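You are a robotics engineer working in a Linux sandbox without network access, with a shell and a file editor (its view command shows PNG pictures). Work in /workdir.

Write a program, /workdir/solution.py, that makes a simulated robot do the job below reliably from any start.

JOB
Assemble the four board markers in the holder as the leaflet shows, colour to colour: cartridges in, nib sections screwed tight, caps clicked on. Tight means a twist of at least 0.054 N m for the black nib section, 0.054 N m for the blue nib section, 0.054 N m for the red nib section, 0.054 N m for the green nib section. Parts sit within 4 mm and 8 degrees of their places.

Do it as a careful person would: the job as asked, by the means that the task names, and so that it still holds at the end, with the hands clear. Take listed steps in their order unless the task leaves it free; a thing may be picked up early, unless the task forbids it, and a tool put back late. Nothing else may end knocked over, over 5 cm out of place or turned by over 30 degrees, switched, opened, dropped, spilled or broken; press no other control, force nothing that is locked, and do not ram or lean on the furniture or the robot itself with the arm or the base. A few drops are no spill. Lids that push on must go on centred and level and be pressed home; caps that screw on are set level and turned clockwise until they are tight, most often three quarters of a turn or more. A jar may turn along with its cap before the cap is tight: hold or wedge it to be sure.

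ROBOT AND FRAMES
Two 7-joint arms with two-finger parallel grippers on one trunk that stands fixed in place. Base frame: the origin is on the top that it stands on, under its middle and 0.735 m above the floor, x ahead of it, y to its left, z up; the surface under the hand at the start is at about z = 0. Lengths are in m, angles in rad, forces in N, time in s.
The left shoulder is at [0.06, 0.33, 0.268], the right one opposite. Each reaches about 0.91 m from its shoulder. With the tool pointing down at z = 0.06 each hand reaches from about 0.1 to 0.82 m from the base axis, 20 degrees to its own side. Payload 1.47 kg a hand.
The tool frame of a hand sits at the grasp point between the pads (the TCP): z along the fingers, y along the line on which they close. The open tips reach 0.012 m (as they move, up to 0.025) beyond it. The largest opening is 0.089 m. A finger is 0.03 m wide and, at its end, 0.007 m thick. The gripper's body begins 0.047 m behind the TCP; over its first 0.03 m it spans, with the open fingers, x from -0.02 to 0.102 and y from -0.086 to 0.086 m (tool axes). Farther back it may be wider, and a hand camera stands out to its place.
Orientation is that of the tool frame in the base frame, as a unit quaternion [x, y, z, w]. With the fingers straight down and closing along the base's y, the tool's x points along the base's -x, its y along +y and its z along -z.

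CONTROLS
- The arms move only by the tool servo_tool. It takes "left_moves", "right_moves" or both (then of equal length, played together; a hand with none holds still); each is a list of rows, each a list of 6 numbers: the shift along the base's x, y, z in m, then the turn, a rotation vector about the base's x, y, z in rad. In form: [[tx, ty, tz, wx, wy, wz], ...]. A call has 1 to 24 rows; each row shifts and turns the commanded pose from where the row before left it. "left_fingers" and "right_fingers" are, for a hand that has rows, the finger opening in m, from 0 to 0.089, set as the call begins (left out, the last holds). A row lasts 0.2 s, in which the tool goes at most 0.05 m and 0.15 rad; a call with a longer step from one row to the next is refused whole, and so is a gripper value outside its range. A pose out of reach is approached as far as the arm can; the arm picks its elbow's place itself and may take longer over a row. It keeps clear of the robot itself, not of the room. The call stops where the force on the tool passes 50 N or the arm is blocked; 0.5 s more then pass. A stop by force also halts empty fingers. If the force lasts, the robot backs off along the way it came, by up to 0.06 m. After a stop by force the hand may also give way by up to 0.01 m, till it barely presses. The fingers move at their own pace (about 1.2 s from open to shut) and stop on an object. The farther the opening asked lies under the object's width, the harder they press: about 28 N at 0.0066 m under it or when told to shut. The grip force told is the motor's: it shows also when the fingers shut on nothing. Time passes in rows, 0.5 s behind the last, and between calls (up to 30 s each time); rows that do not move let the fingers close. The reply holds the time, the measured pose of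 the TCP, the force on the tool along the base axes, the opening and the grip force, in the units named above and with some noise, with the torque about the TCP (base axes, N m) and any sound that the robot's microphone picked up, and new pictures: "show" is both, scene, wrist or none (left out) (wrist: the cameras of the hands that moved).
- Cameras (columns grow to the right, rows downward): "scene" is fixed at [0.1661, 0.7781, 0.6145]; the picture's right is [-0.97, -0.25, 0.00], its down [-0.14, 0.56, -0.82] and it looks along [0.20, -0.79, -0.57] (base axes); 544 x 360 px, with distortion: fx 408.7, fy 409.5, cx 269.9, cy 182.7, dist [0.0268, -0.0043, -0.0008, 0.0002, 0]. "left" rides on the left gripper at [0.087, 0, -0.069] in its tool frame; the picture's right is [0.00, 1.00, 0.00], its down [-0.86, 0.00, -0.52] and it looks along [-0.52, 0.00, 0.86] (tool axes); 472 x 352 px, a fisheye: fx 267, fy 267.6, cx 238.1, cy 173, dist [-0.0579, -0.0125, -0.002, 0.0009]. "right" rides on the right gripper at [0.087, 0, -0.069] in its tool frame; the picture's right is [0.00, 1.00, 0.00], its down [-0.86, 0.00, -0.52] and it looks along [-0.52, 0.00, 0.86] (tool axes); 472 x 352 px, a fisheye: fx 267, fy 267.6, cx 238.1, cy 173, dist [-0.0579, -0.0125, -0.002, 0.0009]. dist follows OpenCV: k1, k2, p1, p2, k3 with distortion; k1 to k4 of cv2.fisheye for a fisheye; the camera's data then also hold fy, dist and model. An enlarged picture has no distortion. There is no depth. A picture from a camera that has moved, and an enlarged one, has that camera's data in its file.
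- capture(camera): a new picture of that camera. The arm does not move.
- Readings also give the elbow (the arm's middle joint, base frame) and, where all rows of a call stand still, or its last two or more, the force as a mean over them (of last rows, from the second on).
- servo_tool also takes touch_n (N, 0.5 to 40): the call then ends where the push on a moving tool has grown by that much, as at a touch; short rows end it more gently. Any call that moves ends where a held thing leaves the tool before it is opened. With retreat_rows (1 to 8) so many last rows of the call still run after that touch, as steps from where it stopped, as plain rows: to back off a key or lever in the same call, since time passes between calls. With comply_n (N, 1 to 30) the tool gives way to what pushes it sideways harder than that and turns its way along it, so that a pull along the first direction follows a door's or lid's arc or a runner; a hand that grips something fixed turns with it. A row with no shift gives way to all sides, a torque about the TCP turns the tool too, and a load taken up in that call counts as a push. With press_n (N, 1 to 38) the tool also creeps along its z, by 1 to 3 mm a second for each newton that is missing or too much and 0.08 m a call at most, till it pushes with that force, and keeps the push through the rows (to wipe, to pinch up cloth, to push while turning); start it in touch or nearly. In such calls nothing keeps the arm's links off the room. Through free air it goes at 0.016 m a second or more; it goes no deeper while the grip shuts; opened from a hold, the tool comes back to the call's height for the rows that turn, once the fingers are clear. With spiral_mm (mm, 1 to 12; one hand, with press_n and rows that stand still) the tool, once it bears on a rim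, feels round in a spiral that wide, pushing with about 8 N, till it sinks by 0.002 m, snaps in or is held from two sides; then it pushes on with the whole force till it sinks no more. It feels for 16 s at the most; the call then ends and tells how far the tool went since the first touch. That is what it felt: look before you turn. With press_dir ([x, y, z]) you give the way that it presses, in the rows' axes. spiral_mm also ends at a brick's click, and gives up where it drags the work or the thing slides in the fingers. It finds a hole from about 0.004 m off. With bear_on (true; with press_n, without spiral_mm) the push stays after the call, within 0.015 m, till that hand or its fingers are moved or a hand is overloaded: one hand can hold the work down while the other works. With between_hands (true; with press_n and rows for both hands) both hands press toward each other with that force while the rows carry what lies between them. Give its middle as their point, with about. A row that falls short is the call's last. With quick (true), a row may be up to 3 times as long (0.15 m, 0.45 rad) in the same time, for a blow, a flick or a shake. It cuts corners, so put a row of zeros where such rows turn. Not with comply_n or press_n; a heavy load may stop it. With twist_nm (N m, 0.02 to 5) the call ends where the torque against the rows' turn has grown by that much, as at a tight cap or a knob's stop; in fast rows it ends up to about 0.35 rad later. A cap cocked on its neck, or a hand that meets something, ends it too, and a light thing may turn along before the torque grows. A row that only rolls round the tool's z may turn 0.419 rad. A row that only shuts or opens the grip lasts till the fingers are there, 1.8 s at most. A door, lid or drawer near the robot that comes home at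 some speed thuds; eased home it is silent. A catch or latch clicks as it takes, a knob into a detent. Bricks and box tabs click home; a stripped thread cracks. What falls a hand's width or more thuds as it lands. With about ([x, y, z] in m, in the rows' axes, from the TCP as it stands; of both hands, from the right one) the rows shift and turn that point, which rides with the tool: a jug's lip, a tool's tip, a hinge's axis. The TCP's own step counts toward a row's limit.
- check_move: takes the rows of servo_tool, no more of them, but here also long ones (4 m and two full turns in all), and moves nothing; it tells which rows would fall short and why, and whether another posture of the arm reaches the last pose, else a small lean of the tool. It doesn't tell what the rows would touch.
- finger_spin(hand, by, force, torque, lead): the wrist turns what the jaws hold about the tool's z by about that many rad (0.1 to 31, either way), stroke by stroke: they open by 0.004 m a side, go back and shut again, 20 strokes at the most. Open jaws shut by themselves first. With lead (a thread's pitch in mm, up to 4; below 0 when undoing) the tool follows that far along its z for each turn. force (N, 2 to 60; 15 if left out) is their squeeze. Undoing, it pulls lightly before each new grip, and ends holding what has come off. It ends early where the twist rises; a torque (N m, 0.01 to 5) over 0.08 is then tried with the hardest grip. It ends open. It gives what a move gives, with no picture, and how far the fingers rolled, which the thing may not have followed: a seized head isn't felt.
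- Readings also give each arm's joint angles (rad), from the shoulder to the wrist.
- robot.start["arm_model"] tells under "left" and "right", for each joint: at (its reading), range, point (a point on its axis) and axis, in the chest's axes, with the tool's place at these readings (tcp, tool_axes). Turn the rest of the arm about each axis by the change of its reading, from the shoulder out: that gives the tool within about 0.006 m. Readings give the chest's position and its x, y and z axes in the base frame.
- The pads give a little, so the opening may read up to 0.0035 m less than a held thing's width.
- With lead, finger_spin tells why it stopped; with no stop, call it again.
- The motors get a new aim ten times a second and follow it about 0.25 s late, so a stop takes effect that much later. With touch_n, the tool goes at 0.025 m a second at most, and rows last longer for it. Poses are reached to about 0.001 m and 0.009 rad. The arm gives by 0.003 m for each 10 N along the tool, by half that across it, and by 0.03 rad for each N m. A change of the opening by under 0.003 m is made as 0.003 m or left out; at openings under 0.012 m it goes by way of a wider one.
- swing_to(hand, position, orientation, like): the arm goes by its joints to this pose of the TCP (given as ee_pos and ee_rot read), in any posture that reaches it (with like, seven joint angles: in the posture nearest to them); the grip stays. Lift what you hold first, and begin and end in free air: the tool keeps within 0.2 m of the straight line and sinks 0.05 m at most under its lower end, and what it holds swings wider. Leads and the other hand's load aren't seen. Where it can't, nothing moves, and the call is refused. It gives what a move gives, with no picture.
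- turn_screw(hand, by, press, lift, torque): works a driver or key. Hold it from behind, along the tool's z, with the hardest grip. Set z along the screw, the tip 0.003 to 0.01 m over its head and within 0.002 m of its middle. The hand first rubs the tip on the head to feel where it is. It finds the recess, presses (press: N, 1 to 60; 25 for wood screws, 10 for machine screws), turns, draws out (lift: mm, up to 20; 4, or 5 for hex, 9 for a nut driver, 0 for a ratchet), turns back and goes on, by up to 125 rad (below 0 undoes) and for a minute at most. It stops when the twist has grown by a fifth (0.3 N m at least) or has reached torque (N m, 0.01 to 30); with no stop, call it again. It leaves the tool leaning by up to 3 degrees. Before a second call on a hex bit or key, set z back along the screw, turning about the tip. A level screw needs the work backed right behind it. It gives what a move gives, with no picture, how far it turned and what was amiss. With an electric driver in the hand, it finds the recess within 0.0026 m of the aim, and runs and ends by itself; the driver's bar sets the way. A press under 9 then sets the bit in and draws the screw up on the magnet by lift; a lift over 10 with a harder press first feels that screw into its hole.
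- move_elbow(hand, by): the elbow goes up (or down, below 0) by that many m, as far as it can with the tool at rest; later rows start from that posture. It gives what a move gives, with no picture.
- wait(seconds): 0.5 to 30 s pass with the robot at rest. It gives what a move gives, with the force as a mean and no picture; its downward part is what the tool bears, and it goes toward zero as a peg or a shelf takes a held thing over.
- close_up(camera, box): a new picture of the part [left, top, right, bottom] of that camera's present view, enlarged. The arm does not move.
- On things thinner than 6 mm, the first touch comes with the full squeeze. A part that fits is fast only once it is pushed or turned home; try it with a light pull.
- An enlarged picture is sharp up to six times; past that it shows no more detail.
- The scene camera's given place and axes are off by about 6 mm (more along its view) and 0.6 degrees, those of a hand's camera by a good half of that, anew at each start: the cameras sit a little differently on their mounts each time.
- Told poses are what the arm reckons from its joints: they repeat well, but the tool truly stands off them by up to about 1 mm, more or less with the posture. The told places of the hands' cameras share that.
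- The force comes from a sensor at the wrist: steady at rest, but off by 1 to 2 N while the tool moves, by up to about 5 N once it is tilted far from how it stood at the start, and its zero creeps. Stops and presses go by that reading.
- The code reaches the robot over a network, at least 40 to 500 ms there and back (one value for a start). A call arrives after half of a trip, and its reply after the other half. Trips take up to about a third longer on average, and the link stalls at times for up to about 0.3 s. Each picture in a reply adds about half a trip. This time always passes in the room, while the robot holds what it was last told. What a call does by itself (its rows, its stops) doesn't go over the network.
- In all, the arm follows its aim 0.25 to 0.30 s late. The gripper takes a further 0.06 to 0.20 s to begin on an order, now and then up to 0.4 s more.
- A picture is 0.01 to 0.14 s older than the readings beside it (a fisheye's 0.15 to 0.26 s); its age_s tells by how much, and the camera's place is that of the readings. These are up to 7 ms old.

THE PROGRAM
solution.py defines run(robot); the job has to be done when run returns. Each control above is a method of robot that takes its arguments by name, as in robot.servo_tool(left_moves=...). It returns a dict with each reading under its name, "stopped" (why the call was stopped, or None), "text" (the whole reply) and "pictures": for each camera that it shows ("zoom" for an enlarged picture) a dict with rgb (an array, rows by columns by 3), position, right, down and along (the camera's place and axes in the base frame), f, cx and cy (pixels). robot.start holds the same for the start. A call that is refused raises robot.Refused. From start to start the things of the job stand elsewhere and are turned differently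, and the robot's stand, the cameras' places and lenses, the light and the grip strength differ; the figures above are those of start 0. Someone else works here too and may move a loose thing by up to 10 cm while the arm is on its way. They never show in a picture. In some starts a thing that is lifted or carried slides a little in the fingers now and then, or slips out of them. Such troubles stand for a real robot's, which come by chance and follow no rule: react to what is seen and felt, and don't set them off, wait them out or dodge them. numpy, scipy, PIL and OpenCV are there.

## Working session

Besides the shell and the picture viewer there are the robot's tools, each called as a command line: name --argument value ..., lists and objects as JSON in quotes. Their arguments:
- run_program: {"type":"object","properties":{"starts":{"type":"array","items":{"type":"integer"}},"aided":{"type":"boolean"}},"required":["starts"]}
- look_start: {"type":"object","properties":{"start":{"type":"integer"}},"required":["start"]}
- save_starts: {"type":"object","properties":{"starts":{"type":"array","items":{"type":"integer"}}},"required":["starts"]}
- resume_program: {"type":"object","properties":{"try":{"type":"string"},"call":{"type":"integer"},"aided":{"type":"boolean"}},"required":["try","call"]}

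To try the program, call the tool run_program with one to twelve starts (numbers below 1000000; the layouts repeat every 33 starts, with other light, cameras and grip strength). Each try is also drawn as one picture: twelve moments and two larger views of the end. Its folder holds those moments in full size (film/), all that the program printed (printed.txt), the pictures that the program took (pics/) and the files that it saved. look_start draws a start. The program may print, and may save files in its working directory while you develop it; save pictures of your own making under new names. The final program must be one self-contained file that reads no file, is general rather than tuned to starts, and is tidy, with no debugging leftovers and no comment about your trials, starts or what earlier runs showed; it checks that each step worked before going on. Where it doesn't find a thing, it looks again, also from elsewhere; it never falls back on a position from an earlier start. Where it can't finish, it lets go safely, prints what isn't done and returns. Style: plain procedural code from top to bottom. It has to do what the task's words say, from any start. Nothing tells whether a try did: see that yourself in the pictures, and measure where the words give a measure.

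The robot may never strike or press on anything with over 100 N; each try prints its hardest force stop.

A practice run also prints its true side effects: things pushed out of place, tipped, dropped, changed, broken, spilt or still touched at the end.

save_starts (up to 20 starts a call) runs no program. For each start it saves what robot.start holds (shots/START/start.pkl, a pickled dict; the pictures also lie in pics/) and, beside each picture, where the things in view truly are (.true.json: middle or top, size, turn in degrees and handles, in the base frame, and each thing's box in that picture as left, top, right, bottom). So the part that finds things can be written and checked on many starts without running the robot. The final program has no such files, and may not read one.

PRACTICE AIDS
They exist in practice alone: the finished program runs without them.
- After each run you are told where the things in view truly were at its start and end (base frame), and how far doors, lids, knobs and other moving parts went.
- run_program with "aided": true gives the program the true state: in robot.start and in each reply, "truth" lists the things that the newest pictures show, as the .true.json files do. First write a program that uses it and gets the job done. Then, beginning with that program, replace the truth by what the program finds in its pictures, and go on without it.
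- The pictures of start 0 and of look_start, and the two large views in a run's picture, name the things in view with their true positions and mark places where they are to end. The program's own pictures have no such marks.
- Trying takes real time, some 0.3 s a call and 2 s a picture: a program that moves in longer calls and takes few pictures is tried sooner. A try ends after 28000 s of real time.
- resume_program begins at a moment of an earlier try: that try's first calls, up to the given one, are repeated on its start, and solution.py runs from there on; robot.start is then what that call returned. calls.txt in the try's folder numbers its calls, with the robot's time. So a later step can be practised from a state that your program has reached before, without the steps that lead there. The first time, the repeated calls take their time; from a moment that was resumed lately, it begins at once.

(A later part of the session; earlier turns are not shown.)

```bash
cd /workdir && cat src/70_handle.py
```

```text
# ---------------------------------------------------------------- taking and putting
def feel_to(hand, p, R, force=5, step=0.005):
    """Goes straight to a pose unless something is touched on the way, and tells how far off it ended."""
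    servo_to(hand, p, R, step=step, touch_n=force)
    return np.linalg.norm(tool_pose(hand)[0] - p)


def still_held(hand):
    """Whether the hand has its load; a lost one is struck from what is held."""
    load = world['held'][hand]
    if load and abs(reading(hand, 'grip_width') - load['width']) > 0.004:
        world['held'][hand] = None
    return bool(world['held'][hand])


def let_go(hand, opening):
    set_fingers(hand, opening)
    world['held'][hand] = None
    rise_clear(hand)


def see_again(hand, part):
    """A loose part's exact place as the hand sees it from just above, or None if it isn't there."""
    views = [close_up(hand, part['base'] + part['axis'] * SHAPES[part['kind']]['spot'] * 1.5, 0.05)]
    for shift, turn in ((0.003, 0.1), (0.001, 0.03)):
        part = fit_part(part, views, np.eye(3), (shift, shift, 0, 0, 0, turn))
    return part if part['match'] > FAIR_MATCH else None


def come_down(stance):
    """Brings the open fingers down to a loose part.

    Tells that they are 'there', that the part is 'gone' from its place, or that the hand is 'blocked'.
    """
    hand, load, p, R = (stance[key] for key in ('hand', 'load', 'p', 'R'))
    name, hover = (load['kind'], load['colour']), upward(R) * 0.05
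    set_fingers(hand, stance['opening'])
    if not go_to(hand, stance['above']):
        return 'blocked'
    if feel_to(hand, p + hover, R) < 0.005:
        before, part = world['parts'][name], see_again(hand, world['parts'][name])
        if not part or np.linalg.norm(middle_of(part) - middle_of(before)) > 0.005:
            return 'gone'
        world['parts'][name] = part
        R = turn_about(2, np.arcsin(np.cross(before['axis'], part['axis'])[2])) @ R
        p = part['base'] - R @ load['base']
        if (settle_at(hand, p + hover, R) and feel_to(hand, p + hover / 2, R, 3) < 0.003
                and settle_at(hand, p + hover / 2, R) and feel_to(hand, p, R, 3, 0.003) < 0.0025):
            return 'there'
    world['barred'][hand].append(stance['above'])
    return 'blocked'


def take(stance):
    """Takes a part up into free air. Tells that it is 'held', or why not."""
    hand, load = stance['hand'], stance['load']
    name, outcome = (load['kind'], load['colour']), come_down(stance)
    if outcome != 'there':
        return outcome
    set_fingers(hand, 0)
    p, R = tool_pose(hand)
    base = (world['parts'][name]['base'] - p) @ R
    world['held'][hand] = dict(load, base=np.array([base[0], load['base'][1], base[2]]))
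    if still_held(hand):
        servo(hand, upward(R) * 0.025, step=0.008)
        rise_clear(hand)
    if not still_held(hand):
        set_fingers(hand, stance['opening'])
        return 'gone'
    del world['parts'][name]
    return 'held'


def drag(stance):
    """Slides a lying part along under the finger tips, as long as it goes with ease."""
    hand, steps = stance['hand'], int(np.ceil(np.linalg.norm(stance['shift']) / 0.008))
    if come_down(stance) == 'there' and servo(hand, -upward(stance['R']) * 0.008, step=0.001, touch_n=1.5):
        free = reading(hand, 'ft_force')
        for _ in range(steps):
            servo(hand, stance['shift'] / steps, step=0.002, press_n=max(free[2], 0) + 2, press_dir=[0, 0, -1])
            if np.linalg.norm((reading(hand, 'ft_force') - free)[:2]) > 6:
                break
        servo(hand, upward(stance['R']) * 0.01, step=0.003)


def fit_in_hand(load, views):
    """The load's pose in the tool frame: as it was taken, unless the views clearly show that it has slid or swung."""
    lens = world['lens'][views[0]['hand']]
    views = [dict(view, eye=lens['eye'], axes=lens['axes']) for view in views]
    axes = frame(load['axis'], [0, 1, 0])
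    pivot = (np.array([0, 0, fingertip(load['width']) - 0.012]) - load['base']) @ load['axis']
    swings = [0.005] if is_long(load['kind']) else [0.05, 0.2, 0.2]
    fits = [fit_part(load, views, axes, (0.0003, 0.0008, 0.003, swing, 0.004, 0), pivot) for swing in swings]
    fit = fit_part(max(fits, key=lambda fit: fit['match']), views, axes, (0.0003, 0.0003, 0.001, swings[0] / 3, 0.004, 0), pivot)
    moved = np.linalg.norm(fit['base'] - load['base']) > 0.0025 or angle_between(fit['axis'], load['axis']) > 0.17
    gain = fit['match'] - part_match(load, views, load['base'][None], load['axis'][None])[0]
    return fit if moved and gain > 0.2 and not seen_end_on(load) else load


def seen_end_on(load):
    return not is_long(load['kind']) and angle_between(CAMERA_PLACE - load['base'], load['axis']) < 0.95


def fit_target(name, view, by_holder):
    """A part's seat by the view of the holder or of what the part goes onto, or None if that isn't where it was."""
    kind, colour = name
    seat = seat_pose(name)['base']
    if by_holder:
        holder = fit_holder(world['holder'], [view], (0.002, 0.002, 1e-6, 0.01))
        shift, seen = holder['top'] + holder['axes'][:, 0] * holder['holes'][colour] - seat, holder['match'] > 0.4
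    else:
        below = world['parts']['nib' if kind == 'cap' else 'barrel', colour]
        sight = frame(middle_of(below) - view['eye'], view['R'][:, 1])
        below = fit_part(below, [view], sight, (0.002, 0.002, 0, 0, 0, 0.01))
        shift, seen = below['base'] + below['axis'] * length_of(below['kind']) - seat, below['match'] > FAIR_MATCH
    if not seen or np.linalg.norm(shift[:2]) > 0.003:
        return None
    across = unit(np.cross(UP, seat - view['eye']))
    return seat + (shift * [1, 1, 0] if is_long(kind) else 0.75 * (shift @ across) * across)


def aim(hand, name):
    """Comes down over a part's seat. Tells whether it got there, and the seat as it is seen from there, or None."""
    kind, load, (p, R) = name[0], world['held'][hand], tool_pose(hand)
    views = [close_up(hand, middle_of(in_base_frame(load, p, R)), 0.012 + 0.6 * length_of(kind))]
    entry = seat_pose(name)['base'] + UP * SHAPES[kind]['entry']
    hover = entry + UP * 0.3 * length_of(kind) - R @ fit_in_hand(load, views)['base']
    if feel_to(hand, hover, R, 3) > 0.005 or not still_held(hand):
        return False, None
    views.append(close_up(hand, entry, 0.07))
    world['held'][hand] = fit_in_hand(load, views)
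    if seen_end_on(load):
        return True, fit_target(name, close_up(hand, np.r_[entry[:2], world['holder']['top'][2]], 0.1), True)
    return True, fit_target(name, views[1], kind == 'barrel')


def touch_down(hand, p, beyond):
    """Lowers the load till it touches; tells how far the tool then is above a place, or None if it touched nothing."""
    touched = servo(hand, -UP * (tool_pose(hand)[0][2] - p[2] + beyond), step=0.002, touch_n=2)
    return tool_pose(hand)[0][2] - p[2] if touched and still_held(hand) else None


def hop_on(hand, p, R):
    """Sets a nib section down at one place after another until it sinks onto the neck; tells whether it did.

    One that ends at the same height everywhere is on the neck too, and has only slid in the fingers.
    """
    over, heights = UP * (SHAPES['nib']['entry'] + 0.006), []
    hops = [radius * heading(np.pi * i * (count - 1) / count)
            for radius, count in ((0.0017, 7), (0.0036, 9), (0, 1)) for i in range(count)]
    for hop in hops:
        heights.append(touch_down(hand, p, 0.009))
        if heights[-1] is None or heights[-1] > over[2]:
            return False
        if heights[-1] < 0.004 or (len(heights) > 6 and np.ptp(heights[-7:]) < 0.003 and heights[-1] < 0.012):
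            return True
        servo(hand, over - UP * heights[-1], step=0.005)
        settle_at(hand, p + hop + over, R)
    return False


def feel_in(hand, p, entry):
    """Lowers the load, feeling round for the opening if it meets a rim; tells whether it is caught there."""
    for _ in range(3):
        height = touch_down(hand, p, 0.025)
        if height is None or height > entry + 0.006:
            return False
        if height < 0.004 or 'snap' in world['heard']:
            return True
        servo(hand, rows=4, press_n=4, spiral_mm=4, press_dir=[0, 0, -1])
        off = tool_pose(hand)[0] - p
        if off[2] < 0.004 or off[2] > height - 0.002:
            break
    return off[2] < entry / 2 + 0.002 and np.linalg.norm(off[:2]) < 0.007 and still_held(hand)


def lower_in(hand, seat):
    """Lowers the load upright to its seat, and tells whether it is caught there.

    A cap that goes on freely stops just short of it, lest it click while the fingers hold it askew.
    """
    load, R = world['held'][hand], tool_pose(hand)[1]
    R = turn_between(R @ load['axis'], UP) @ R
    entry, p = SHAPES[load['kind']]['entry'], seat - R @ load['base']
    if angle_between(R[:, 2], tool_pose(hand)[1][:, 2]) > 0.15 or not settle_at(hand, p + UP * (entry + 0.008), R):
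        return False
    world['heard'] = ''
    if load['kind'] == 'cap' and feel_to(hand, p + UP * 0.004, R, 2, 0.002) < 0.003:
        return True
    return hop_on(hand, p, R) if load['kind'] == 'nib' else feel_in(hand, p, entry)


def set_in(hand):
    """Sets the held part in its place in the holder and lets go of it; tells whether it did."""
    name, looked = (world['held'][hand]['kind'], world['held'][hand]['colour']), False
    for _ in range(4):
        stance = still_held(hand) and best_stance(hand, world['held'][hand], seat_pose(name))
        if not stance:
            return False
        if go_to(hand, stance['above']) and still_held(hand):
            there, seat = aim(hand, name)
            if there and (looked or seat is not None) and lower_in(hand, seat_pose(name)['base'] if seat is None else seat):
                let_go(hand, stance['opening'])
                note_seated(name)
                return True
            if looked:
                world['barred'][hand].append(stance['above'])
            rise_clear(hand)
            looked = still_held(hand) and look_for_holder()
    return False


def lay_down(hand, goals):
    """Lays the held part down in the first of the poses that the hand can reach, and lets go of it there.

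    One that has slid up between the fingers is let go as low as they can get.
    """
    for height, goal in itertools.product((0.003, 0.015, 0.04, 0.07), goals):
        stance = still_held(hand) and best_stance(hand, world['held'][hand], dict(goal, base=goal['base'] + UP * height))
        if stance and go_to(hand, stance['above']) and still_held(hand):
            if feel_to(hand, stance['p'] + UP * 0.008, stance['R']) < 0.005:
                feel_to(hand, stance['p'] - UP * (height + 0.005), stance['R'], 2, 0.002)
                let_go(hand, stance['opening'])
                return
            rise_clear(hand)


def good_places(take):
    """Open places where a part, taken so, can be laid down such that it can then be set in with ease."""
    name, found = (take['load']['kind'], take['load']['colour']), []
    for goal in open_places(name):
        if len(found) < 2 and best_stance(take['hand'], take['load'], goal):
            plan = plan_move(ways_to_take(goal, True), seat_pose(name))
            if plan and plan['cost'] < EASY:
                found.append(goal)
    return found


def plan_take(name):
    """The stance for taking a part and, if it lies too badly to be set in straight away, the places to lay it first."""
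    part = world['parts'][name]
    direct = plan_move(ways_to_take(part, True), seat_pose(name))
    if not direct or direct['cost'] > EASY:
        for stance in ways_to_take(part, False)[:3]:
            goals = good_places(stance) if not direct or stance['cost'] < direct['cost'] - 7 else []
            if goals:
                return stance, goals
    return direct, []


def bring_in(name):
    """Takes a part to its place in the holder; tells whether it is there."""
    lift_bars()
    misses = impasses = 0
    for _ in range(25):
        place, (stance, goals) = middle_of(world['parts'][name]), plan_take(name)
        dragging = (misses > 1 or not stance) and plan_drag(world['parts'][name])
        if dragging:
            stance, misses = dragging, 0
            drag(stance)
        elif not stance:
            lift_bars()
            impasses += 1
        elif take(stance) == 'held':
            if not goals and set_in(stance['hand']):
                return True
            lay_down(stance['hand'], goals + open_places(name))
            if still_held(stance['hand']):
                return False
            place, misses = tool_pose(stance['hand'])[0], 0
        else:
            misses += 1
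        if stance:
            rise_clear(stance['hand'])
        if impasses > 2 or not look_for(name, place):
            return False
    return False
```

```bash
cd /workdir && cat src/80_top.py src/90_job.py
```

```text
# ---------------------------------------------------------------- working on a marker from above
TWIST = 0.09


def free_rolls(stance):
    """The least and the greatest angle to which the tool can roll all the way down to a stance, or None."""
    hand, above, rolls = stance['hand'], stance['above'], np.linspace(-4, 4, 81)
    shoulder = SHOULDER[OTHER[hand]]
    solids = room_solids() + robot_solids(hand) + [rod(shoulder, shoulder + UP * 0.02, 0.125, True)]
    start, free = forward(hand, above), True
    for posture in slide(hand, above[None], stance['p'] - start['p'][0])[0][:, 0]:
        q = posture + np.outer(rolls * np.sign(start['axes'][0, 6, 2]), np.eye(7)[6])
        free &= (np.abs(q[:, 6]) < 2.1) & (arm_gap(hand, q, gripper_balls(stance['opening']), solids) > 0.015)
    stretches = ndimage.label(free)[0]
    return rolls[stretches == stretches[40]][[0, -1]] if free[39:42].all() else None


def stance_on_top(part, opening):
    """The best stance with the fingers straight down over a seated part. A hand that has failed there counts less."""
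    load = dict(part, base=UP * (fingertip(opening) + NIB_SHOULDER), axis=-UP)
    options = []
    for hand, azimuth in itertools.product(HANDS, np.arange(8) * np.pi / 4):
        R = frame(-UP, heading(azimuth))
        pose = dict(load=load, p=part['base'] - R @ load['base'], R=R, opening=opening, cost=2 * len(world['barred'][hand]))
        for stance in postures_for(hand, pose, 3):
            rolls = free_rolls(stance)
            if rolls is not None:
                options.append(dict(stance, rolls=rolls, cost=stance['cost'] - 0.5 * np.ptp(rolls) + 0.2 * abs(rolls.mean())))
    return cheapest(options)


def give_up(stance):
    """Takes the hand up from a stance in which it has failed, and bars that."""
    world['barred'][stance['hand']].append(stance['above'])
    rise_clear(stance['hand'])


def roll_to(stance, roll, p, **options):
    """Takes the tool to a place, and rolls it the direct way to an angle that is counted from the stance."""
    here, R = tool_pose(stance['hand'])
    now = np.arctan2(*(R @ stance['R'].T)[[1, 0], 0])
    now += 2 * np.pi * np.round((np.mean(stance['rolls']) - now) / (2 * np.pi))
    servo(stance['hand'], p - here, UP * (roll - now), turn_step=0.14 if np.linalg.norm(p - here) > 0.003 else 0.4, **options)
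    return settle_at(stance['hand'], p, turn_about(2, roll) @ stance['R'])


def look_down_on(stance, part):
    """A seated part's pose as the hand sees it from above in two rolls, or None if it isn't there."""
    hover, middle = stance['p'] + UP * 0.055, np.mean(stance['rolls'])
    if feel_to(stance['hand'], hover, tool_pose(stance['hand'])[1]) > 0.005:
        return None
    views = []
    for roll in np.clip([middle - 1.1, middle + 1.1], *stance['rolls']):
        roll_to(stance, roll, hover)
        views.append(close_up(stance['hand'], middle_of(part), 0.04))
    for shift, turn in ((0.002, 0.03), (0.0007, 0.015)):
        part = fit_part(part, views, np.eye(3), (shift, shift, shift, turn, turn, 0))
    return part if part['match'] > (0.55 if part['kind'] == 'cap' else FAIR_MATCH) else None


def come_over(name, opening):
    """Brings a hand over a seated part; returns its stance and the part's exact pose, or None if it isn't there."""
    for attempt in range(2):
        stance = stance_on_top(world['parts'][name], opening)
        if stance:
            set_fingers(stance['hand'], opening)
            part = go_to(stance['hand'], stance['above']) and look_down_on(stance, world['parts'][name])
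            if part:
                return stance, part
            give_up(stance)
        if attempt == 0:
            look_for_holder()
    return None


def bear_down(hand, p, force):
    """Builds up or eases off a push on what is under the tool, over a place; tells whether that went without a stop."""
    start = reading(hand, 'ft_force')[2]
    return not any(servo(hand, (p - tool_pose(hand)[0]) * [1, 1, 0], rows=4, press_n=max(push, 1))
                   for push in np.linspace(start, force, int(abs(force - start) / 9) + 2)[1:].tolist() + [force])


def stroke(stance, p, angle, force, **options):
    """Grips the nib section and turns it clockwise while pressing it down, which keeps the barrel from turning along.

    Tells whether the turn was stopped.
    """
    hand = stance['hand']
    set_fingers(hand, 0.008)
    stopped = bear_down(hand, p, force) and servo(hand, turn=-UP * angle, press_n=force, **options)
    bear_down(hand, p, 1)
    set_fingers(hand, stance['opening'])
    return bool(stopped)


def tighten(stance, p):
    """Sets the finger tips on the nib section's shoulder and turns it hard; tells whether the twist was reached."""
    hand, angle = stance['hand'], min(np.ptp(stance['rolls']), 1.5)
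    roll_to(stance, np.mean(stance['rolls']) + angle / 2, p)
    set_fingers(hand, 0.018)
    servo(hand, -UP * 0.004, step=0.001, touch_n=2)
    return stroke(stance, p, angle, 32, turn_step=0.07, twist_nm=TWIST)


def screw_tight(name):
    """Screws a seated nib section down until the twist is reached. Tells 'done', 'failed' or that it is 'gone'."""
    found = come_over(name, 0.028)
    if not found:
        return 'gone'
    stance, nib = found
    hand, sweep = stance['hand'], np.ptp(stance['rolls'])
    home = seat_pose(name)['base'][2] - SHAPES['nib']['home']
    for least in (SHAPES['nib']['home'], 0, 0):
        p = np.r_[(nib['base'] + nib['axis'] * NIB_SHOULDER)[:2], home + NIB_SHOULDER + fingertip(0) + 0.002]
        depth = max(nib['base'][2] - home, least)
        settle_at(hand, p + UP * (depth + 0.035), tool_pose(hand)[1])
        if feel_to(hand, p + UP * depth, tool_pose(hand)[1], 3) > 0.003:
            break
        for to_go in np.arange(depth, -0.001, -0.93 * THREAD_PITCH * sweep / (2 * np.pi)):
            roll_to(stance, stance['rolls'][1], p + UP * max(to_go, 0))
            stroke(stance, p, sweep, 14 if to_go < depth else 6, turn_step=0.25)
        stops = 0
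        for _ in range(5):
            stops += stops < 2 and tighten(stance, p)
        nib = look_down_on(stance, world['parts'][name])
        if not nib:
            break
        if stops == 2 and nib['base'][2] < home + 0.003:
            rise_clear(hand)
            note_seated(name, SHAPES['nib']['home'])
            return 'done'
    give_up(stance)
    return 'failed'


def click_on(name):
    """Presses a seated cap home with the shut fingers. Tells 'done', 'failed' or that it is 'gone'."""
    found = come_over(name, 0.028)
    if not found:
        return 'gone'
    stance, cap = found
    hand, R = stance['hand'], tool_pose(stance['hand'])[1]
    top, earlier = cap['base'] + cap['axis'] * length_of('cap') + UP * fingertip(0), world['heard']
    set_fingers(hand, 0)
    if settle_at(hand, top + UP * 0.008, R):
        feel_to(hand, top - UP * 0.004, R, 2, 0.002)
        bear_down(hand, top, 18)
        if world['heard'] == earlier:
            bear_down(hand, top, 30)
        bear_down(hand, top, 1)
    servo(hand, UP * 0.02)
    set_fingers(hand, stance['opening'])
    cap = look_down_on(stance, cap)
    home = seat_pose(name)['base'][2] - SHAPES['cap']['home']
    if cap and cap['base'][2] < home + (0.0035 if 'snap' in world['heard'] else 0.001):
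        rise_clear(hand)
        note_seated(name, SHAPES['cap']['home'])
        return 'done'
    give_up(stance)
    return 'failed'


def check_standing(name):
    """Looks whether a barrel or a cartridge has sunk into its place. Tells 'done' or that it is 'gone'."""
    note_seated(name, SHAPES[name[0]]['home'])
    part = world['parts'][name]
    top = part['base'] + UP * length_of(name[0])
    hand = min(HANDS, key=lambda hand: np.linalg.norm(tool_pose(hand)[0] - top))
    views = [close_up(hand, top - UP * 0.02, 0.05)]
    for attempt in range(2):
        matches = [fit_part(part, [view], np.eye(3), (0.0015, 0.0015, 0, 0, 0, 0))['match'] for view in views]
        if max(matches, default=0) > (0.7 if name[0] == 'cartridge' else 0.4):
            return 'done'
        if attempt == 0 and look_for_holder():
            part = world['parts'][name]
            views = look_round(part['base'] + UP * (length_of(name[0]) - 0.02), 0.3, 0.05)
    return 'gone'
# ---------------------------------------------------------------- the job
def fit_in(name):
    """Brings one part in and, if it is a nib section or a cap, fastens it; tells whether that worked.

    A part that is nowhere to be seen may be in its place after all, so that is checked as well.
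    """
    finish = {'nib': screw_tight, 'cap': click_on}.get(name[0], check_standing)
    for _ in range(5):
        if 'sunk' not in world['parts'][name]:
            if not bring_in(name) and (name in world['parts'] or any(world['held'].values())):
                return False
            lift_bars()
            note_seated(name)
        outcome = finish(name)
        if outcome == 'done':
            return True
        if outcome == 'gone' and not look_for(name, world['parts'][name]['base']):
            note_seated(name)
    return False


def assemble(steps):
    """Does the steps in their order, and strikes off each one that is done."""
    for hand in HANDS:
        servo(hand, UP * max(0.001, 0.34 - tool_pose(hand)[0][2]), step=0.04)
    if calibrate('right') and calibrate('left') and take_stock():
        while steps and fit_in(steps[0]):
            steps.pop(0)


def withdraw(hand):
    """Puts down what the hand may still hold, and takes it out of the way."""
    load = world['held'][hand]
    places = open_places((load['kind'], load['colour'])) if load else []
    lay_down(hand, places)
    if still_held(hand):
        if places:
            servo(hand, (middle_of(places[0]) - tool_pose(hand)[0]) * [1, 1, 0], touch_n=5)
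        servo(hand, -UP * tool_pose(hand)[0][2], step=0.005, touch_n=3)
        let_go(hand, load['width'] + 0.01)
    rise_clear(hand)
    park(hand)


def run(robot):
    world.update(robot=robot, reading=robot.start, heard='', parts={}, held=dict.fromkeys(HANDS),
                 chance=np.random.default_rng(0))
    lift_bars()
    world['lens'] = {hand: read_lens(hand) for hand in HANDS}
    steps = list(itertools.product(KINDS, COLOURS))
    try:
        assemble(steps)
    except robot.Refused as refusal:
        print('The robot refused a call:', refusal)
    for hand in HANDS:
        withdraw(hand)
    if steps:
        print('Not done:', ', '.join(f'{colour} {kind}' for kind, colour in steps))
    else:
        print('All four markers are assembled.')
```

```bash
cd /workdir && cat tmp/t4.py; echo ------; cat tmp/t3.py; echo -----; cat tmp/d1.py; echo -----; cat dev/lib.py; echo ----; cat tmp/s2.py; echo; cat dev/ed.py
```

```text
exec(open('/workdir/dev/lib.py').read())
run='043_start1001'; restore(run,575); world['parts'].pop(('nib','black'))
V=views_of(run,575,590); N=views_of(run,706,716); print([v['n'] for v in V+N])
c=np.array([.414,.101,.017]); part=dict(kind='nib',colour='black',base=c,axis=UP)
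ims=[draw(v,dict(part,base=c-UP*.014),.06,260) for v in V+N]; grid(ims,3)
S=room_solids()+robot_solids('left')+thing_solids()
for W in (V,N):
  for g,near in rough_poses(dict(kind='nib',colour='black'),W,S,resting_axes('nib')+odd_axes('nib')):
    f=refit(g,near,.003,.1); print(len(near),middle_of(f).round(3),f['axis'].round(1),round(f['match'],2))
  print()
------
exec(open('/workdir/dev/lib.py').read())
restore('043_start1004',625); lift_bars(); part=world['parts']['nib','black']; print(part)
for name in ('all','no-neighbour'):
    st=stances(grips(part,False),part); print(name,len(st),len(stances(saddles(part),part,[0]))); print([say(t) for t in ways_to_take(part,False)[:4]])
    r0=room_solids
    def room_solids(r0=r0): s=r0(); return s[:8]+s[11:]
-----
__name__='x'; exec(open('/workdir/tmp/d0.py').read())
for d in drops():
    if d['run'] not in sys.argv[1:] or len(d['far'])<2: continue
    if os.environ.get('ONLY') and not any(l.startswith(f"BAD {d['run']} {d['name'][1]} {d['name'][0]}") for l in open('tmp/bad.txt')): continue
    world.update(pickle.loads(d['state'])); name=d['name']; c=np.array(d['truth']['centre']); t0=time.time()
    far=[add_layers(v) for v in d['far']]; near=[add_layers(v) for v in d['near']]
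    f=find_parts(far,[name],room_solids()+robot_solids('left')+thing_solids()).get(name)
    msg=f"{d['run']} {name[1]} {name[0]} z{c[2]:.3f} t{d['truth']['tilt']} shown{len(showing(far,c))} {time.time()-t0:.0f}s "
    E=lambda f:f"{f['match']:.2f} e{np.linalg.norm(middle_of(f)-c)*1e3:.0f} t{np.degrees(np.arccos(f['axis'][2])):.0f}"
    ok=False
    if f:
        msg+=E(f); look_round=lambda *a:near
        if np.linalg.norm(middle_of(f)-c)<.03:
            ok=confirm(f); g=world['parts'].get(name)
            msg+=' -> '+(E(g) if g else 'rejected'); ok=ok and np.linalg.norm(middle_of(g)-c)<.0035 and ('fit' not in d or g['axis']@d['fit']['axis']>.99)
            if g: pickle.dump(dict(world,chance=None),open(f"/tmp/drop_{d['run']}_{name[0]}_{name[1]}.pkl",'wb'))
    print('ok ' if ok else 'BAD',msg,flush=True)
-----
import glob,pickle,json,time,sys,os
for _f in sorted(glob.glob('/workdir/src/*.py')): exec(compile(open(_f).read(),_f,'exec'))
np.set_printoptions(precision=4,suppress=True,linewidth=180)
exec(open('/workdir/dev/sheet.py').read())
def datasets(new=False):
    out={}
    for f in sorted(glob.glob('/workdir/runs/028_start*/data.pkl')+glob.glob('/workdir/runs/03[01]_start*/data.pkl')):
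        if new and '/031' not in f: continue
        out[int(f.split('start')[1].split('/')[0])]=f
    return dict(sorted(out.items()))
world['chance']=np.random.default_rng(0); world['barred']={h:[] for h in HANDS}
def load(s,cal=True):
    d=pickle.load(open(datasets()[s],'rb'))
    allv=d['views']+[v for vs in d.get('near',{}).values() for v in vs]
    for v in allv+d['fingers']:
        v['told']=(v['eye'],v['axes']); v['eye']=v['p']+v['R']@CAMERA_PLACE; v['axes']=v['R']@CAMERA_AXES; v['masked']=False
    d['off']={}
    for h in HANDS:
        d['off'][h],d['q'+h]=camera_offset([add_layers(v) for v in d['fingers'] if v['hand']==h])
    for v in allv:
        v['eye']=v['eye']+v['R']@d['off'][v['hand']]*cal; v['masked']=True; add_layers(v)
    d['all']=allv
    return d
TN={'barrel':'barrel','cartridge':'ink cartridge','nib':'nib section','cap':'marker cap'}
NAMES=[(k,c) for k in KINDS for c in COLOURS]
def tname(n): return n[1]+' '+TN[n[0]]
def draw(v,part,half=.035,size=150):
    m=part['base']+part['axis']*SHAPES[part['kind']]['spot']; u=pixels_of(v,m); k=size/2/(half*v['f']/((m-v['eye'])@v['axes'])[2])
    M=np.array([[k,0,size/2-k*u[0]],[0,k,size/2-k*u[1]]]); im=cv2.warpAffine(v['rgb'],M,(size,size),flags=cv2.INTER_CUBIC)
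    im=((im/255.)**.75*255).astype('uint8')
    P,W=part_edges(sum(SHAPES[part['kind']]['edges'].values(),[]),v['eye'],part['base'][None],part['axis'][None])
    for a in pixels_of(v,P[0])@M[:,:2].T+M[:,2]: cv2.circle(im,tuple(a.round().astype(int).tolist()),1 if size>200 else 0,(255,255,0),-1)
    cv2.circle(im,tuple((pixels_of(v,part['base'])@M[:,:2].T+M[:,2]).round().astype(int).tolist()),2,(255,0,255),-1)
    return im

def calibrated(s):
    d=load(s); h=find_holder(d['views'])
    for hand in HANDS:
        vs=[v for v in showing(d['all'],h['top']) if v['hand']==hand]
        if len(vs)>2:
            T=camera_turn(h,vs); d['turn']=Rotation.from_matrix(T).as_rotvec()
            for v in d['all']:
                if v['hand']==hand:
                    W=v['R']@T@v['R'].T; v['eye']=v['p']+W@(v['eye']-v['p']); v['axes']=W@v['axes']
    d['holder']=fit_holder(h,showing(d['all'],h['top']),(.001,.001,.001,.005))
    return d
def cached(s):
    d=pickle.load(open(f'/tmp/cal{s}.pkl','rb')); d['all']=d['views']+[v for vs in d['near'].values() for v in vs]
    for v in d['all']: add_layers(v)
    return d
import re
def restore(run,call):
    """world as it was at the last saved state up to that call, with the joints at that call"""
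    S=pickle.load(open(f'/workdir/runs/{run}/states.pkl','rb')); n=max(k for k in S if k<=call); world.update(pickle.loads(S[n])); world['reading']={}
    for l in open(f'/workdir/runs/{run}/log.txt'):
        w=l.split()
        if int(w[0])<=call:
            world['reading'][w[3]+'_joint angles']=eval(re.search(r' q(\[[^]]*\])',l)[1]); world['reading'][w[3]+'_grip_width']=float(re.search(r' w([\d.]+)',l)[1])
    return n
def say(P):
    l=P['load']; return f"{P['hand'][0]}{np.degrees(np.arctan2(l['axis'][0],-l['axis'][2])):.0f}{'E' if l['axis'][1] else ''}/{(P['opening']-l['width'])*1e3:.0f}{'R' if abs(P['R'][2,1])>.15 else ''}:{l['cost']:.1f}:{P['cost']:.1f}"
def views_of(run,first,last):
    """views rebuilt from the saved pictures of the calls first..last"""
    calls=[int(l.split()[0]) for l in open(f'/workdir/runs/{run}/calls.txt') if 'close_up' in l]; pics=sorted(glob.glob(f'/workdir/runs/{run}/pics/*_zoom.png'),key=lambda f:int(os.path.basename(f).split('_')[0]))
    S=pickle.load(open(f'/workdir/runs/{run}/states.pkl','rb')); tr=open(f'/workdir/runs/{run}/trace.txt').read()
    lens=pickle.loads(S[min(S)])['lens'] if S else {h:dict(axes=CAMERA_AXES,eye=CAMERA_PLACE+np.array(re.search(f'calibrate {h} True \\(([^)]*)',tr)[1].split(),float)/1e3) for h in HANDS}
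    L={int(l.split()[0]):l for l in open(f'/workdir/runs/{run}/log.txt')}; out=[]
    for n,f in zip(calls,pics):
        if first<=n<=last:
            j=json.load(open(f[:-3]+'json')); R=np.array([j['right'],j['down'],j['along']]).T@CAMERA_AXES.T; R=Rotation.from_matrix(R).as_matrix(); p=np.array(j['position'])-R@CAMERA_PLACE
            l=L[max(k for k in L if k<n and ' wait ' not in L[k])]; h=l.split()[3]; q=np.array(re.search(r'-> \(([^)]*)',l)[1].split(),float)/1e3
            out.append(add_layers(dict(rgb=cv2.imread(f)[:,:,::-1].copy(),f=j['f'],centre=np.array([j['cx'],j['cy']]),eye=p+R@lens[h]['eye'],axes=R@lens[h]['axes'],hand=h,p=p,R=R,masked=True,opening=float(re.search(r' w([\d.]+)',l)[1]),n=n)))
    return out
def grid(ims,c):
    ims=ims+[ims[0]*0]*(-len(ims)%c); cv2.imwrite('/workdir/tmp/m.png',np.vstack([np.hstack(ims[i:i+c]) for i in range(0,len(ims),c)])[:,:,::-1])
----
exec(open('/workdir/dev/lib.py').read())
rows=[]
for d in sorted(glob.glob('/workdir/runs/04[12]_start*')):
    S=pickle.load(open(d+'/states.pkl','rb')); W=pickle.loads(S[min(S)]); mid=W['board'][0]; held={h:False for h in HANDS}
    for l in open(d+'/log.txt'):
        w=l.split(); g=float(re.search(r' w([\d.]+)',l)[1])
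        if "_fingers': 0.0}" in l: held[w[3]]=g>.008
        elif '_fingers' in l: held[w[3]]=False
        if w[2]=='swing_to' and held[w[3]]:
            p=np.array(re.search(r'-> \(([^)]*)',l)[1].split(),float)/1e3; rows.append([p[0]-mid[0],p[1]-mid[1],p[2],p[0]])
r=np.array(rows); print(len(r)); 
for i,n in enumerate(['x-board','y-board','z','x']): print(n,np.percentile(r[:,i],[0,1,5,25,50,75,95,99,100]).round(3))

def sub(f,a,b,n=1):
    s=open(f).read(); assert s.count(a)>=1,(f,a); open(f,'w').write(s.replace(a,b) if n==0 else s.replace(a,b,n))
def between(f,a,b,new):
    s=open(f).read(); i=s.index(a); j=s.index(b,i) if b else len(s); open(f,'w').write(s[:i]+new+s[j:])
```

```bash
cd /workdir && cat dev/trace.py; echo -----; cat dev/stress.py; echo -----; cat dev/odd.py; ls runs | tail -30; df -h /workdir | tail -1
```

```text
# ---- development tracing (not part of the final program)
import pickle, time, traceback, base64, zlib
np.set_printoptions(precision=4, suppress=True, linewidth=200)
_T = dict(n=0, truth={}, t=0, depth=0, tiles=[], log=[], t0=time.time(), last=None)
_TN = {'barrel': 'barrel', 'cartridge': 'ink cartridge', 'nib': 'nib section', 'cap': 'marker cap'}
def _say(*a):
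    with open('trace.txt', 'a') as f: print(f"{_T['n']}" + ' ' * min(_T['depth'], 2), *a, file=f)
def _mm(v): return '(' + ' '.join(f'{x*1e3:.1f}' for x in v) + ')'
class _Proxy:
    def __init__(s, r): s.r = r; s.start = r.start; s.Refused = r.Refused
    def __getattr__(s, k):
        def f(**a):
            try: r = getattr(s.r, k)(**a)
            except s.Refused as e:
                _T['n'] += 1; _say('REFUSED', k, a.get('hand'), np.round(a.get('like', []), 2).tolist(), str(e)[:200]); raise
            _T['n'] += 1; _T['t'] = r.get('t', _T['t'])
            if k == 'close_up': _T['truth'] = {t['name']: t for t in r.get('truth', [])}
            ex = [l for l in r['text'].split('\n') if l and not l.startswith(('left_', 'right_', 'chest', 't:', 'left joints', 'right joints', 'stopped in row', 'stops so far'))] if k != 'close_up' else []
            h = a.get('hand') or ('left' if 'left_moves' in a else 'right')
            if k != 'close_up':
                rows = a.get(h + '_moves')
                _T['log'].append(f"{_T['n']} {_T['t']:.1f} {k} {h} " + (f"{len(rows)}x{_mm(np.sum(rows, 0)[:3])}{np.sum(rows, 0)[3:].round(2)} " if rows else '')
                    + str({x: y for x, y in a.items() if 'moves' not in x and x not in ('hand', 'position', 'orientation', 'like')})
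                    + f" -> {_mm(r[h + '_ee_pos'])} F{r[h + '_ft_force']} T{r[h + '_wrist_torque'][2]} w{r[h + '_grip_width']} q{np.round(r[h + '_joint angles'], 2).tolist()} {r['stopped'] or ''} {ex or ''}")
            if r.get('stopped') and 'touch_n' not in a and 'twist_nm' not in a and 'spiral_mm' not in a or ex or 'spiral_mm' in a: _say('  !', k[:5], (r['stopped'] or '').replace('stopped in row 4 (left hand): ', '')[:(14 if 'spiral_mm' in a else 110)], ' | '.join(ex).replace('the left tool went since the first touch:', 'went')[:200])
            return r
        return f
def _err(part):
    t = _T['truth'].get(part['colour'] + ' ' + _TN[part['kind']])
    return f"err{_mm(middle_of(part) - t['centre'])} tilt{t['tilt']}" if t else ''
def _tile(view, parts, label):
    im = ((view['rgb'] / 255.) ** .75 * 255).astype('uint8').copy()
    for part in parts:
        sh = SHAPES[part['kind']]
        P, _ = part_edges(sum(sh.get('held' if 'width' in part else 'seated' if 'sunk' in part else 'edges', sh['edges']).values(), []), view['eye'], part['base'][None], part['axis'][None])
        for a in pixels_of(view, P[0]): cv2.circle(im, tuple(np.clip(a, -999, 999).round().astype(int).tolist()), 1, (255, 255, 0), -1)
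    im = cv2.resize(im, (320, 320), interpolation=cv2.INTER_AREA); cv2.putText(im, f"{_T['n']} {label}", (3, 14), 0, .45, (255, 0, 255), 1)
    _T['tiles'].append(im)
def _wrap(name, before=None, after=None):
    f = globals()[name]
    def g(*a, **k):
        if before: before(*a, **k)
        _T['depth'] += 1
        try: r = f(*a, **k)
        finally: _T['depth'] -= 1
        if after: after(r, *a, **k)
        return r
    globals()[name] = g
def _state():
    return {k: v for k, v in world.items() if k not in ('robot', 'reading')}
def _check(*a):
    _T.setdefault('states', {})[_T['n']] = pickle.dumps(_state())
def _st(P):
    l = P['load']; return f"{P['hand']} b{np.degrees(np.arctan2(l['axis'][0], -l['axis'][2])):.0f}{'E' if l['axis'][1] else ''} open+{(P['opening'] - l['width']) * 1e3:.0f} roll{P['R'][2, 1]:.1f} grip{l['cost']:.1f} cost{P['cost']:.1f}"
_fp = fit_part
def fit_part(*a, **k):
    _T['last'] = _fp(*a, **k); _T['views'] = a[1]; return _T['last']
def _keep(tag): _T.setdefault('kept', []).append((_T['n'], tag, _T['last'], [{k: v for k, v in w.items() if k not in COLOURS + ('light', 'pale', 'r', 'g', 'b')} for w in _T['views']], _T['truth']))
_wrap('calibrate', after=lambda r, h: _say('calibrate', h, r, _mm(world['lens'][h]['eye'] - CAMERA_PLACE)))
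_wrap('take_stock', after=lambda r: _say('stock', r, 'holder', world.get('holder', {}).get('match'), 'missing', [n for n in itertools.product(KINDS, COLOURS) if n not in world['parts']], [round(float(p['match']), 2) for p in world['parts'].values()]))
def _conf(r, p):
    q = world['parts'][p['kind'], p['colour']] if r else _T['last']
    _say('confirm', p['colour'], p['kind'], r, f"{p['match']:.2f}->{q['match']:.2f}", _mm(middle_of(q)), f"up{q['axis'][2]:.1f}", _err(q)); r or _tile(_T['views'][0], [q], 'rejected')
_wrap('confirm', after=_conf)
_wrap('fit_in', before=lambda n: (_check(), _say('==', *n)), after=lambda r, n: r or (_check(), _say('FAILED', *n)))
_wrap('take', before=lambda s: _say('take', _st(s)), after=lambda r, s: r == 'held' or _say('TAKE', r))
_wrap('see_again', after=lambda r, h, p: (_say('see', f"{_T['last']['match']:.2f}", 'moved', _mm(middle_of(_T['last']) - middle_of(p)), _err(_T['last'])), _tile(_T['views'][0], [_T['last']], 'see'), _keep('see')))
def _rel(p):
    a, b = (_T['truth'].get(p['colour'] + n) for n in (' nib section', ' barrel'))
    if p['kind'] != 'nib' or not (a and b): return ''
    rel = a['yaw'] - b['yaw']; return f"rel {(_T.setdefault('rel' + p['colour'], rel) - rel + 180) % 360 - 180:.0f}"
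def _fih(r, l, v):
    p, R = v[-1]['p'], v[-1]['R']; fit = _T['last']; _T['hand'] = in_base_frame(r, p, R)
    if len(v) < 2: return
    _T['last'] = l; _T['views'] = v; _keep('hand')
    t = _T['truth'].get(l['colour'] + ' ' + _TN[l['kind']])
    _say('in hand', f"{fit['match']:.2f}/{part_match(l, [dict(w, **{k: world['lens'][w['hand']][k] for k in ('eye', 'axes')}) for w in v], l['base'][None], l['axis'][None])[0]:.2f}", 'FIT' if r is not l else 'nom', _mm(fit['base'] - l['base']), f"turn {np.cross(l['axis'], fit['axis'])[1]:.3f}", t and 'true-nom(tool)' + _mm((t['centre'] - middle_of(in_base_frame(l, p, R))) @ R) + f" tilt{t['tilt']}")
_wrap('fit_in_hand', after=_fih)
_wrap('fit_target', after=lambda r, n, v, bh: (_say('target', f"holder {_T['hm']:.2f}" if bh else f"{_T['last']['match']:.2f} " + _err(_T['last']), None if r is None else _mm(r - seat_pose(n)['base'])), _tile(v, [_T['hand'], _T['last']], 'aim'), _keep('target')))
_wrap('lower_in', after=lambda r, h, s: _say('lower_in' if r else 'LOWER_IN FAILED', _mm(in_base_frame(world['held'][h], *tool_pose(h))['base'] - s) if world['held'][h] else 'lost'))
_wrap('look_down_on', after=lambda r, s, p: (_say('top', f"{_T['last']['match']:.2f}", _mm(_T['last']['base'] - seat_pose((p['kind'], p['colour']))['base']), _T['last']['axis'][:2].round(3), _err(_T['last']), 'rolls', np.round(s['rolls'], 1), s['hand'], _rel(p)), _tile(_T['views'][0], [_T['last']], 'top'), _keep('top')))
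_wrap('fit_holder', after=lambda r, *a: _T.update(hm=r['match']))
_wrap('drag', before=lambda s: _say('DRAG', _st(s), _mm(s['shift'])))
_wrap('come_down', after=lambda r, s: r == 'there' or _say('COME_DOWN', r))
_fh = find_holder
def find_holder(views):
    r = _fh(views)
    if 'holder' in world: _T['last'] = r; _T['views'] = views[:6]; len(views) < 7 and _keep('holder'); _say('find_holder', r and round(r['match'], 2))
    return r
_wrap('look_for', before=lambda n, p: _say('LOOK_FOR', *n), after=lambda r, n, p: r or _say('NOT FOUND'))
_wrap('look_for_holder', before=lambda: _say('LOOK_FOR_HOLDER', _mm(world['holder']['top'])), after=lambda r: _say('holder', r, _mm(world['holder']['top'])))
_wrap('lay_down', before=lambda h, g: _say('LAY_DOWN'))
_wrap('travel', after=lambda r, *a: r or _say('TRAVEL FAILED'))
_wrap('check_standing', after=lambda r, n: _say('stands' if r == 'done' else 'STANDS NOT', f"{_T['last']['match']:.2f}", _err(_T['last'])))
_wrap('screw_tight', before=_check, after=lambda r, n: _say('screw', r))
_wrap('click_on', before=_check, after=lambda r, n: _say('click', r))
_wrap('stroke', before=lambda s, p, a, f, **k: _T.update(z=tool_pose(s['hand'])[0][2] - p[2]), after=lambda r, s, p, a, f, **k: f > 20 and _say('stroke', f, 'stopped' if r else 'free', f"from {_T['z'] * 1e3:.1f} to {(tool_pose(s['hand'])[0][2] - p[2]) * 1e3:.1f}"))
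def _dump():
    open('log.txt', 'w').write('\n'.join(_T['log']) + '\n')
    pickle.dump(_T.get('states'), open('states.pkl', 'wb'))
    if KEEP: pickle.dump(_T.get('kept'), open('kept.pkl', 'wb'))
    t = _T['tiles']
    for i in range(0, len(t), 20):
        s = t[i:i + 20]; s = s + [s[0] * 0] * (-len(s) % 5)
        cv2.imwrite(f'sheet{i // 20}.jpg', np.vstack([np.hstack(s[j:j + 5]) for j in range(0, len(s), 5)])[:, :, ::-1])
    _say('real', round(time.time() - _T['t0']), 'sim', _T['t'])
KEEP = True
RESUME = None
_run = run
def run(robot):
    try:
        if RESUME:
            _T['n'] = RESUME[0]; world['barred'] = {h: [] for h in HANDS}; world.update(pickle.loads(zlib.decompress(base64.b64decode(RESUME[1]))), robot=_Proxy(robot), reading=robot.start)
            resumed()
        else: _run(_Proxy(robot))
    except Exception: _say(traceback.format_exc()); print('CRASH')
    _dump()
def resumed():
    for n in itertools.product(KINDS, COLOURS):
        done = world['parts'][n].get('sunk')
        if (done is None or n[0] in ('nib', 'cap') and not done) and not fit_in(n): break
-----
# ---- practice only: injected drops and wrong beliefs about the holder
_S = dict(rng=None, count=None)
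def _rng():
    if _S['rng'] is None: _S['rng'] = np.random.default_rng(int(world['robot'].start['pictures']['left']['rgb'].sum()))
    return _S['rng']
_take0 = take
def take(stance):
    r = _take0(stance)
    _S['count'] = int(_rng().integers(0, 7)) if r == 'held' and _rng().uniform() < 0.27 else None
    return r
_command0 = command
def command(name, **a):
    hand = a.get('hand')
    if name == 'swing_to' and world['held'][hand] and _S['count'] is not None:
        _S['count'] -= 1
        if _S['count'] < 0:
            _S['count'] = None; _say('INJECT DROP', _mm(tool_pose(hand)[0]))
            for w in (0.04, 0.0): _command0('servo_tool', **{hand + '_moves': [[0.] * 6], hand + '_fingers': w})
    return _command0(name, **a)
def _shove(*a):
    if _rng().uniform() < 0.06:
        h = world['holder']; d = heading(_rng().uniform(0, 6.3)) * _rng().uniform(0.005, 0.1); t = _rng().uniform(-.3, .3)
        _say('INJECT HOLDER', _mm(d), round(t, 2)); note_holder(dict(h, top=h['top'] + d, axes=turn_about(2, t) @ h['axes']))
for _n in ('set_in', 'screw_tight', 'click_on'): _wrap(_n, before=_shove)
-----
"""dev/odd.py runs/NNN* : the unusual lines of traces"""
import sys,re,glob
for d in sys.argv[1:]:
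    L=open(d+'/trace.txt').read().split('\n'); out=[]; step=''; sp=0
    for l in L:
        if '==' in l: step=l.split('== ')[1]; continue
        odd=re.search(r'[A-Z]{3,}|Traceback|Error|File|False|failed|gone|None$|thud|crack|force on|blocked|left the tool',l) and 'true-nom' not in l and not (l.endswith('None') and 'in hand' in l and 'FIT' not in l)
        m=re.search(r'true-nom\(tool\)\(([^)]*)\) tilt(\d+)',l)
        if m and (max(abs(float(x)) for x in m[1].split())>1.6 or int(m[2])>3 or 'FIT' in l): odd=True
        if 'LAY_DOWN' in l or 'LOOK_FOR ' in l: odd=False
        m=re.search(r'(?:see|confirm|top|stands).*err\(([^)]*)\)',l)
        if m and max(abs(float(x)) for x in m[1].split())>1.9: odd=True
        m=re.search(r'rel (-?\d+)',l)
        if m and abs(int(m[1]))>4: odd=True
        if ' went ' in l: sp+=1; odd=False
        if odd:
            if step: out.append('  -- '+step); step=''
            out.append('  '+re.sub(r' +',' ',l)[:150])
    print(d,L[-2],'spirals',sp,'|',open(d+'/printed.txt').read().strip()[:50]); print('\n'.join(out[:int(__import__('os').environ.get('N',22))]))
041_start50
041_start55
041_start59
041_start68
041_start8
041_start9
042_start35
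042_start36
042_start38
042_start40
042_start42
042_start46
042_start47
042_start49
042_start52
042_start56
042_start63
042_start76
043_start1000
043_start1001
043_start1002
043_start1003
043_start1004
043_start1005
043_start1006
043_start1007
043_start1008
043_start1009
043_start1010
043_start1011
/dev/vda        252G   13G   69G  16% /
```

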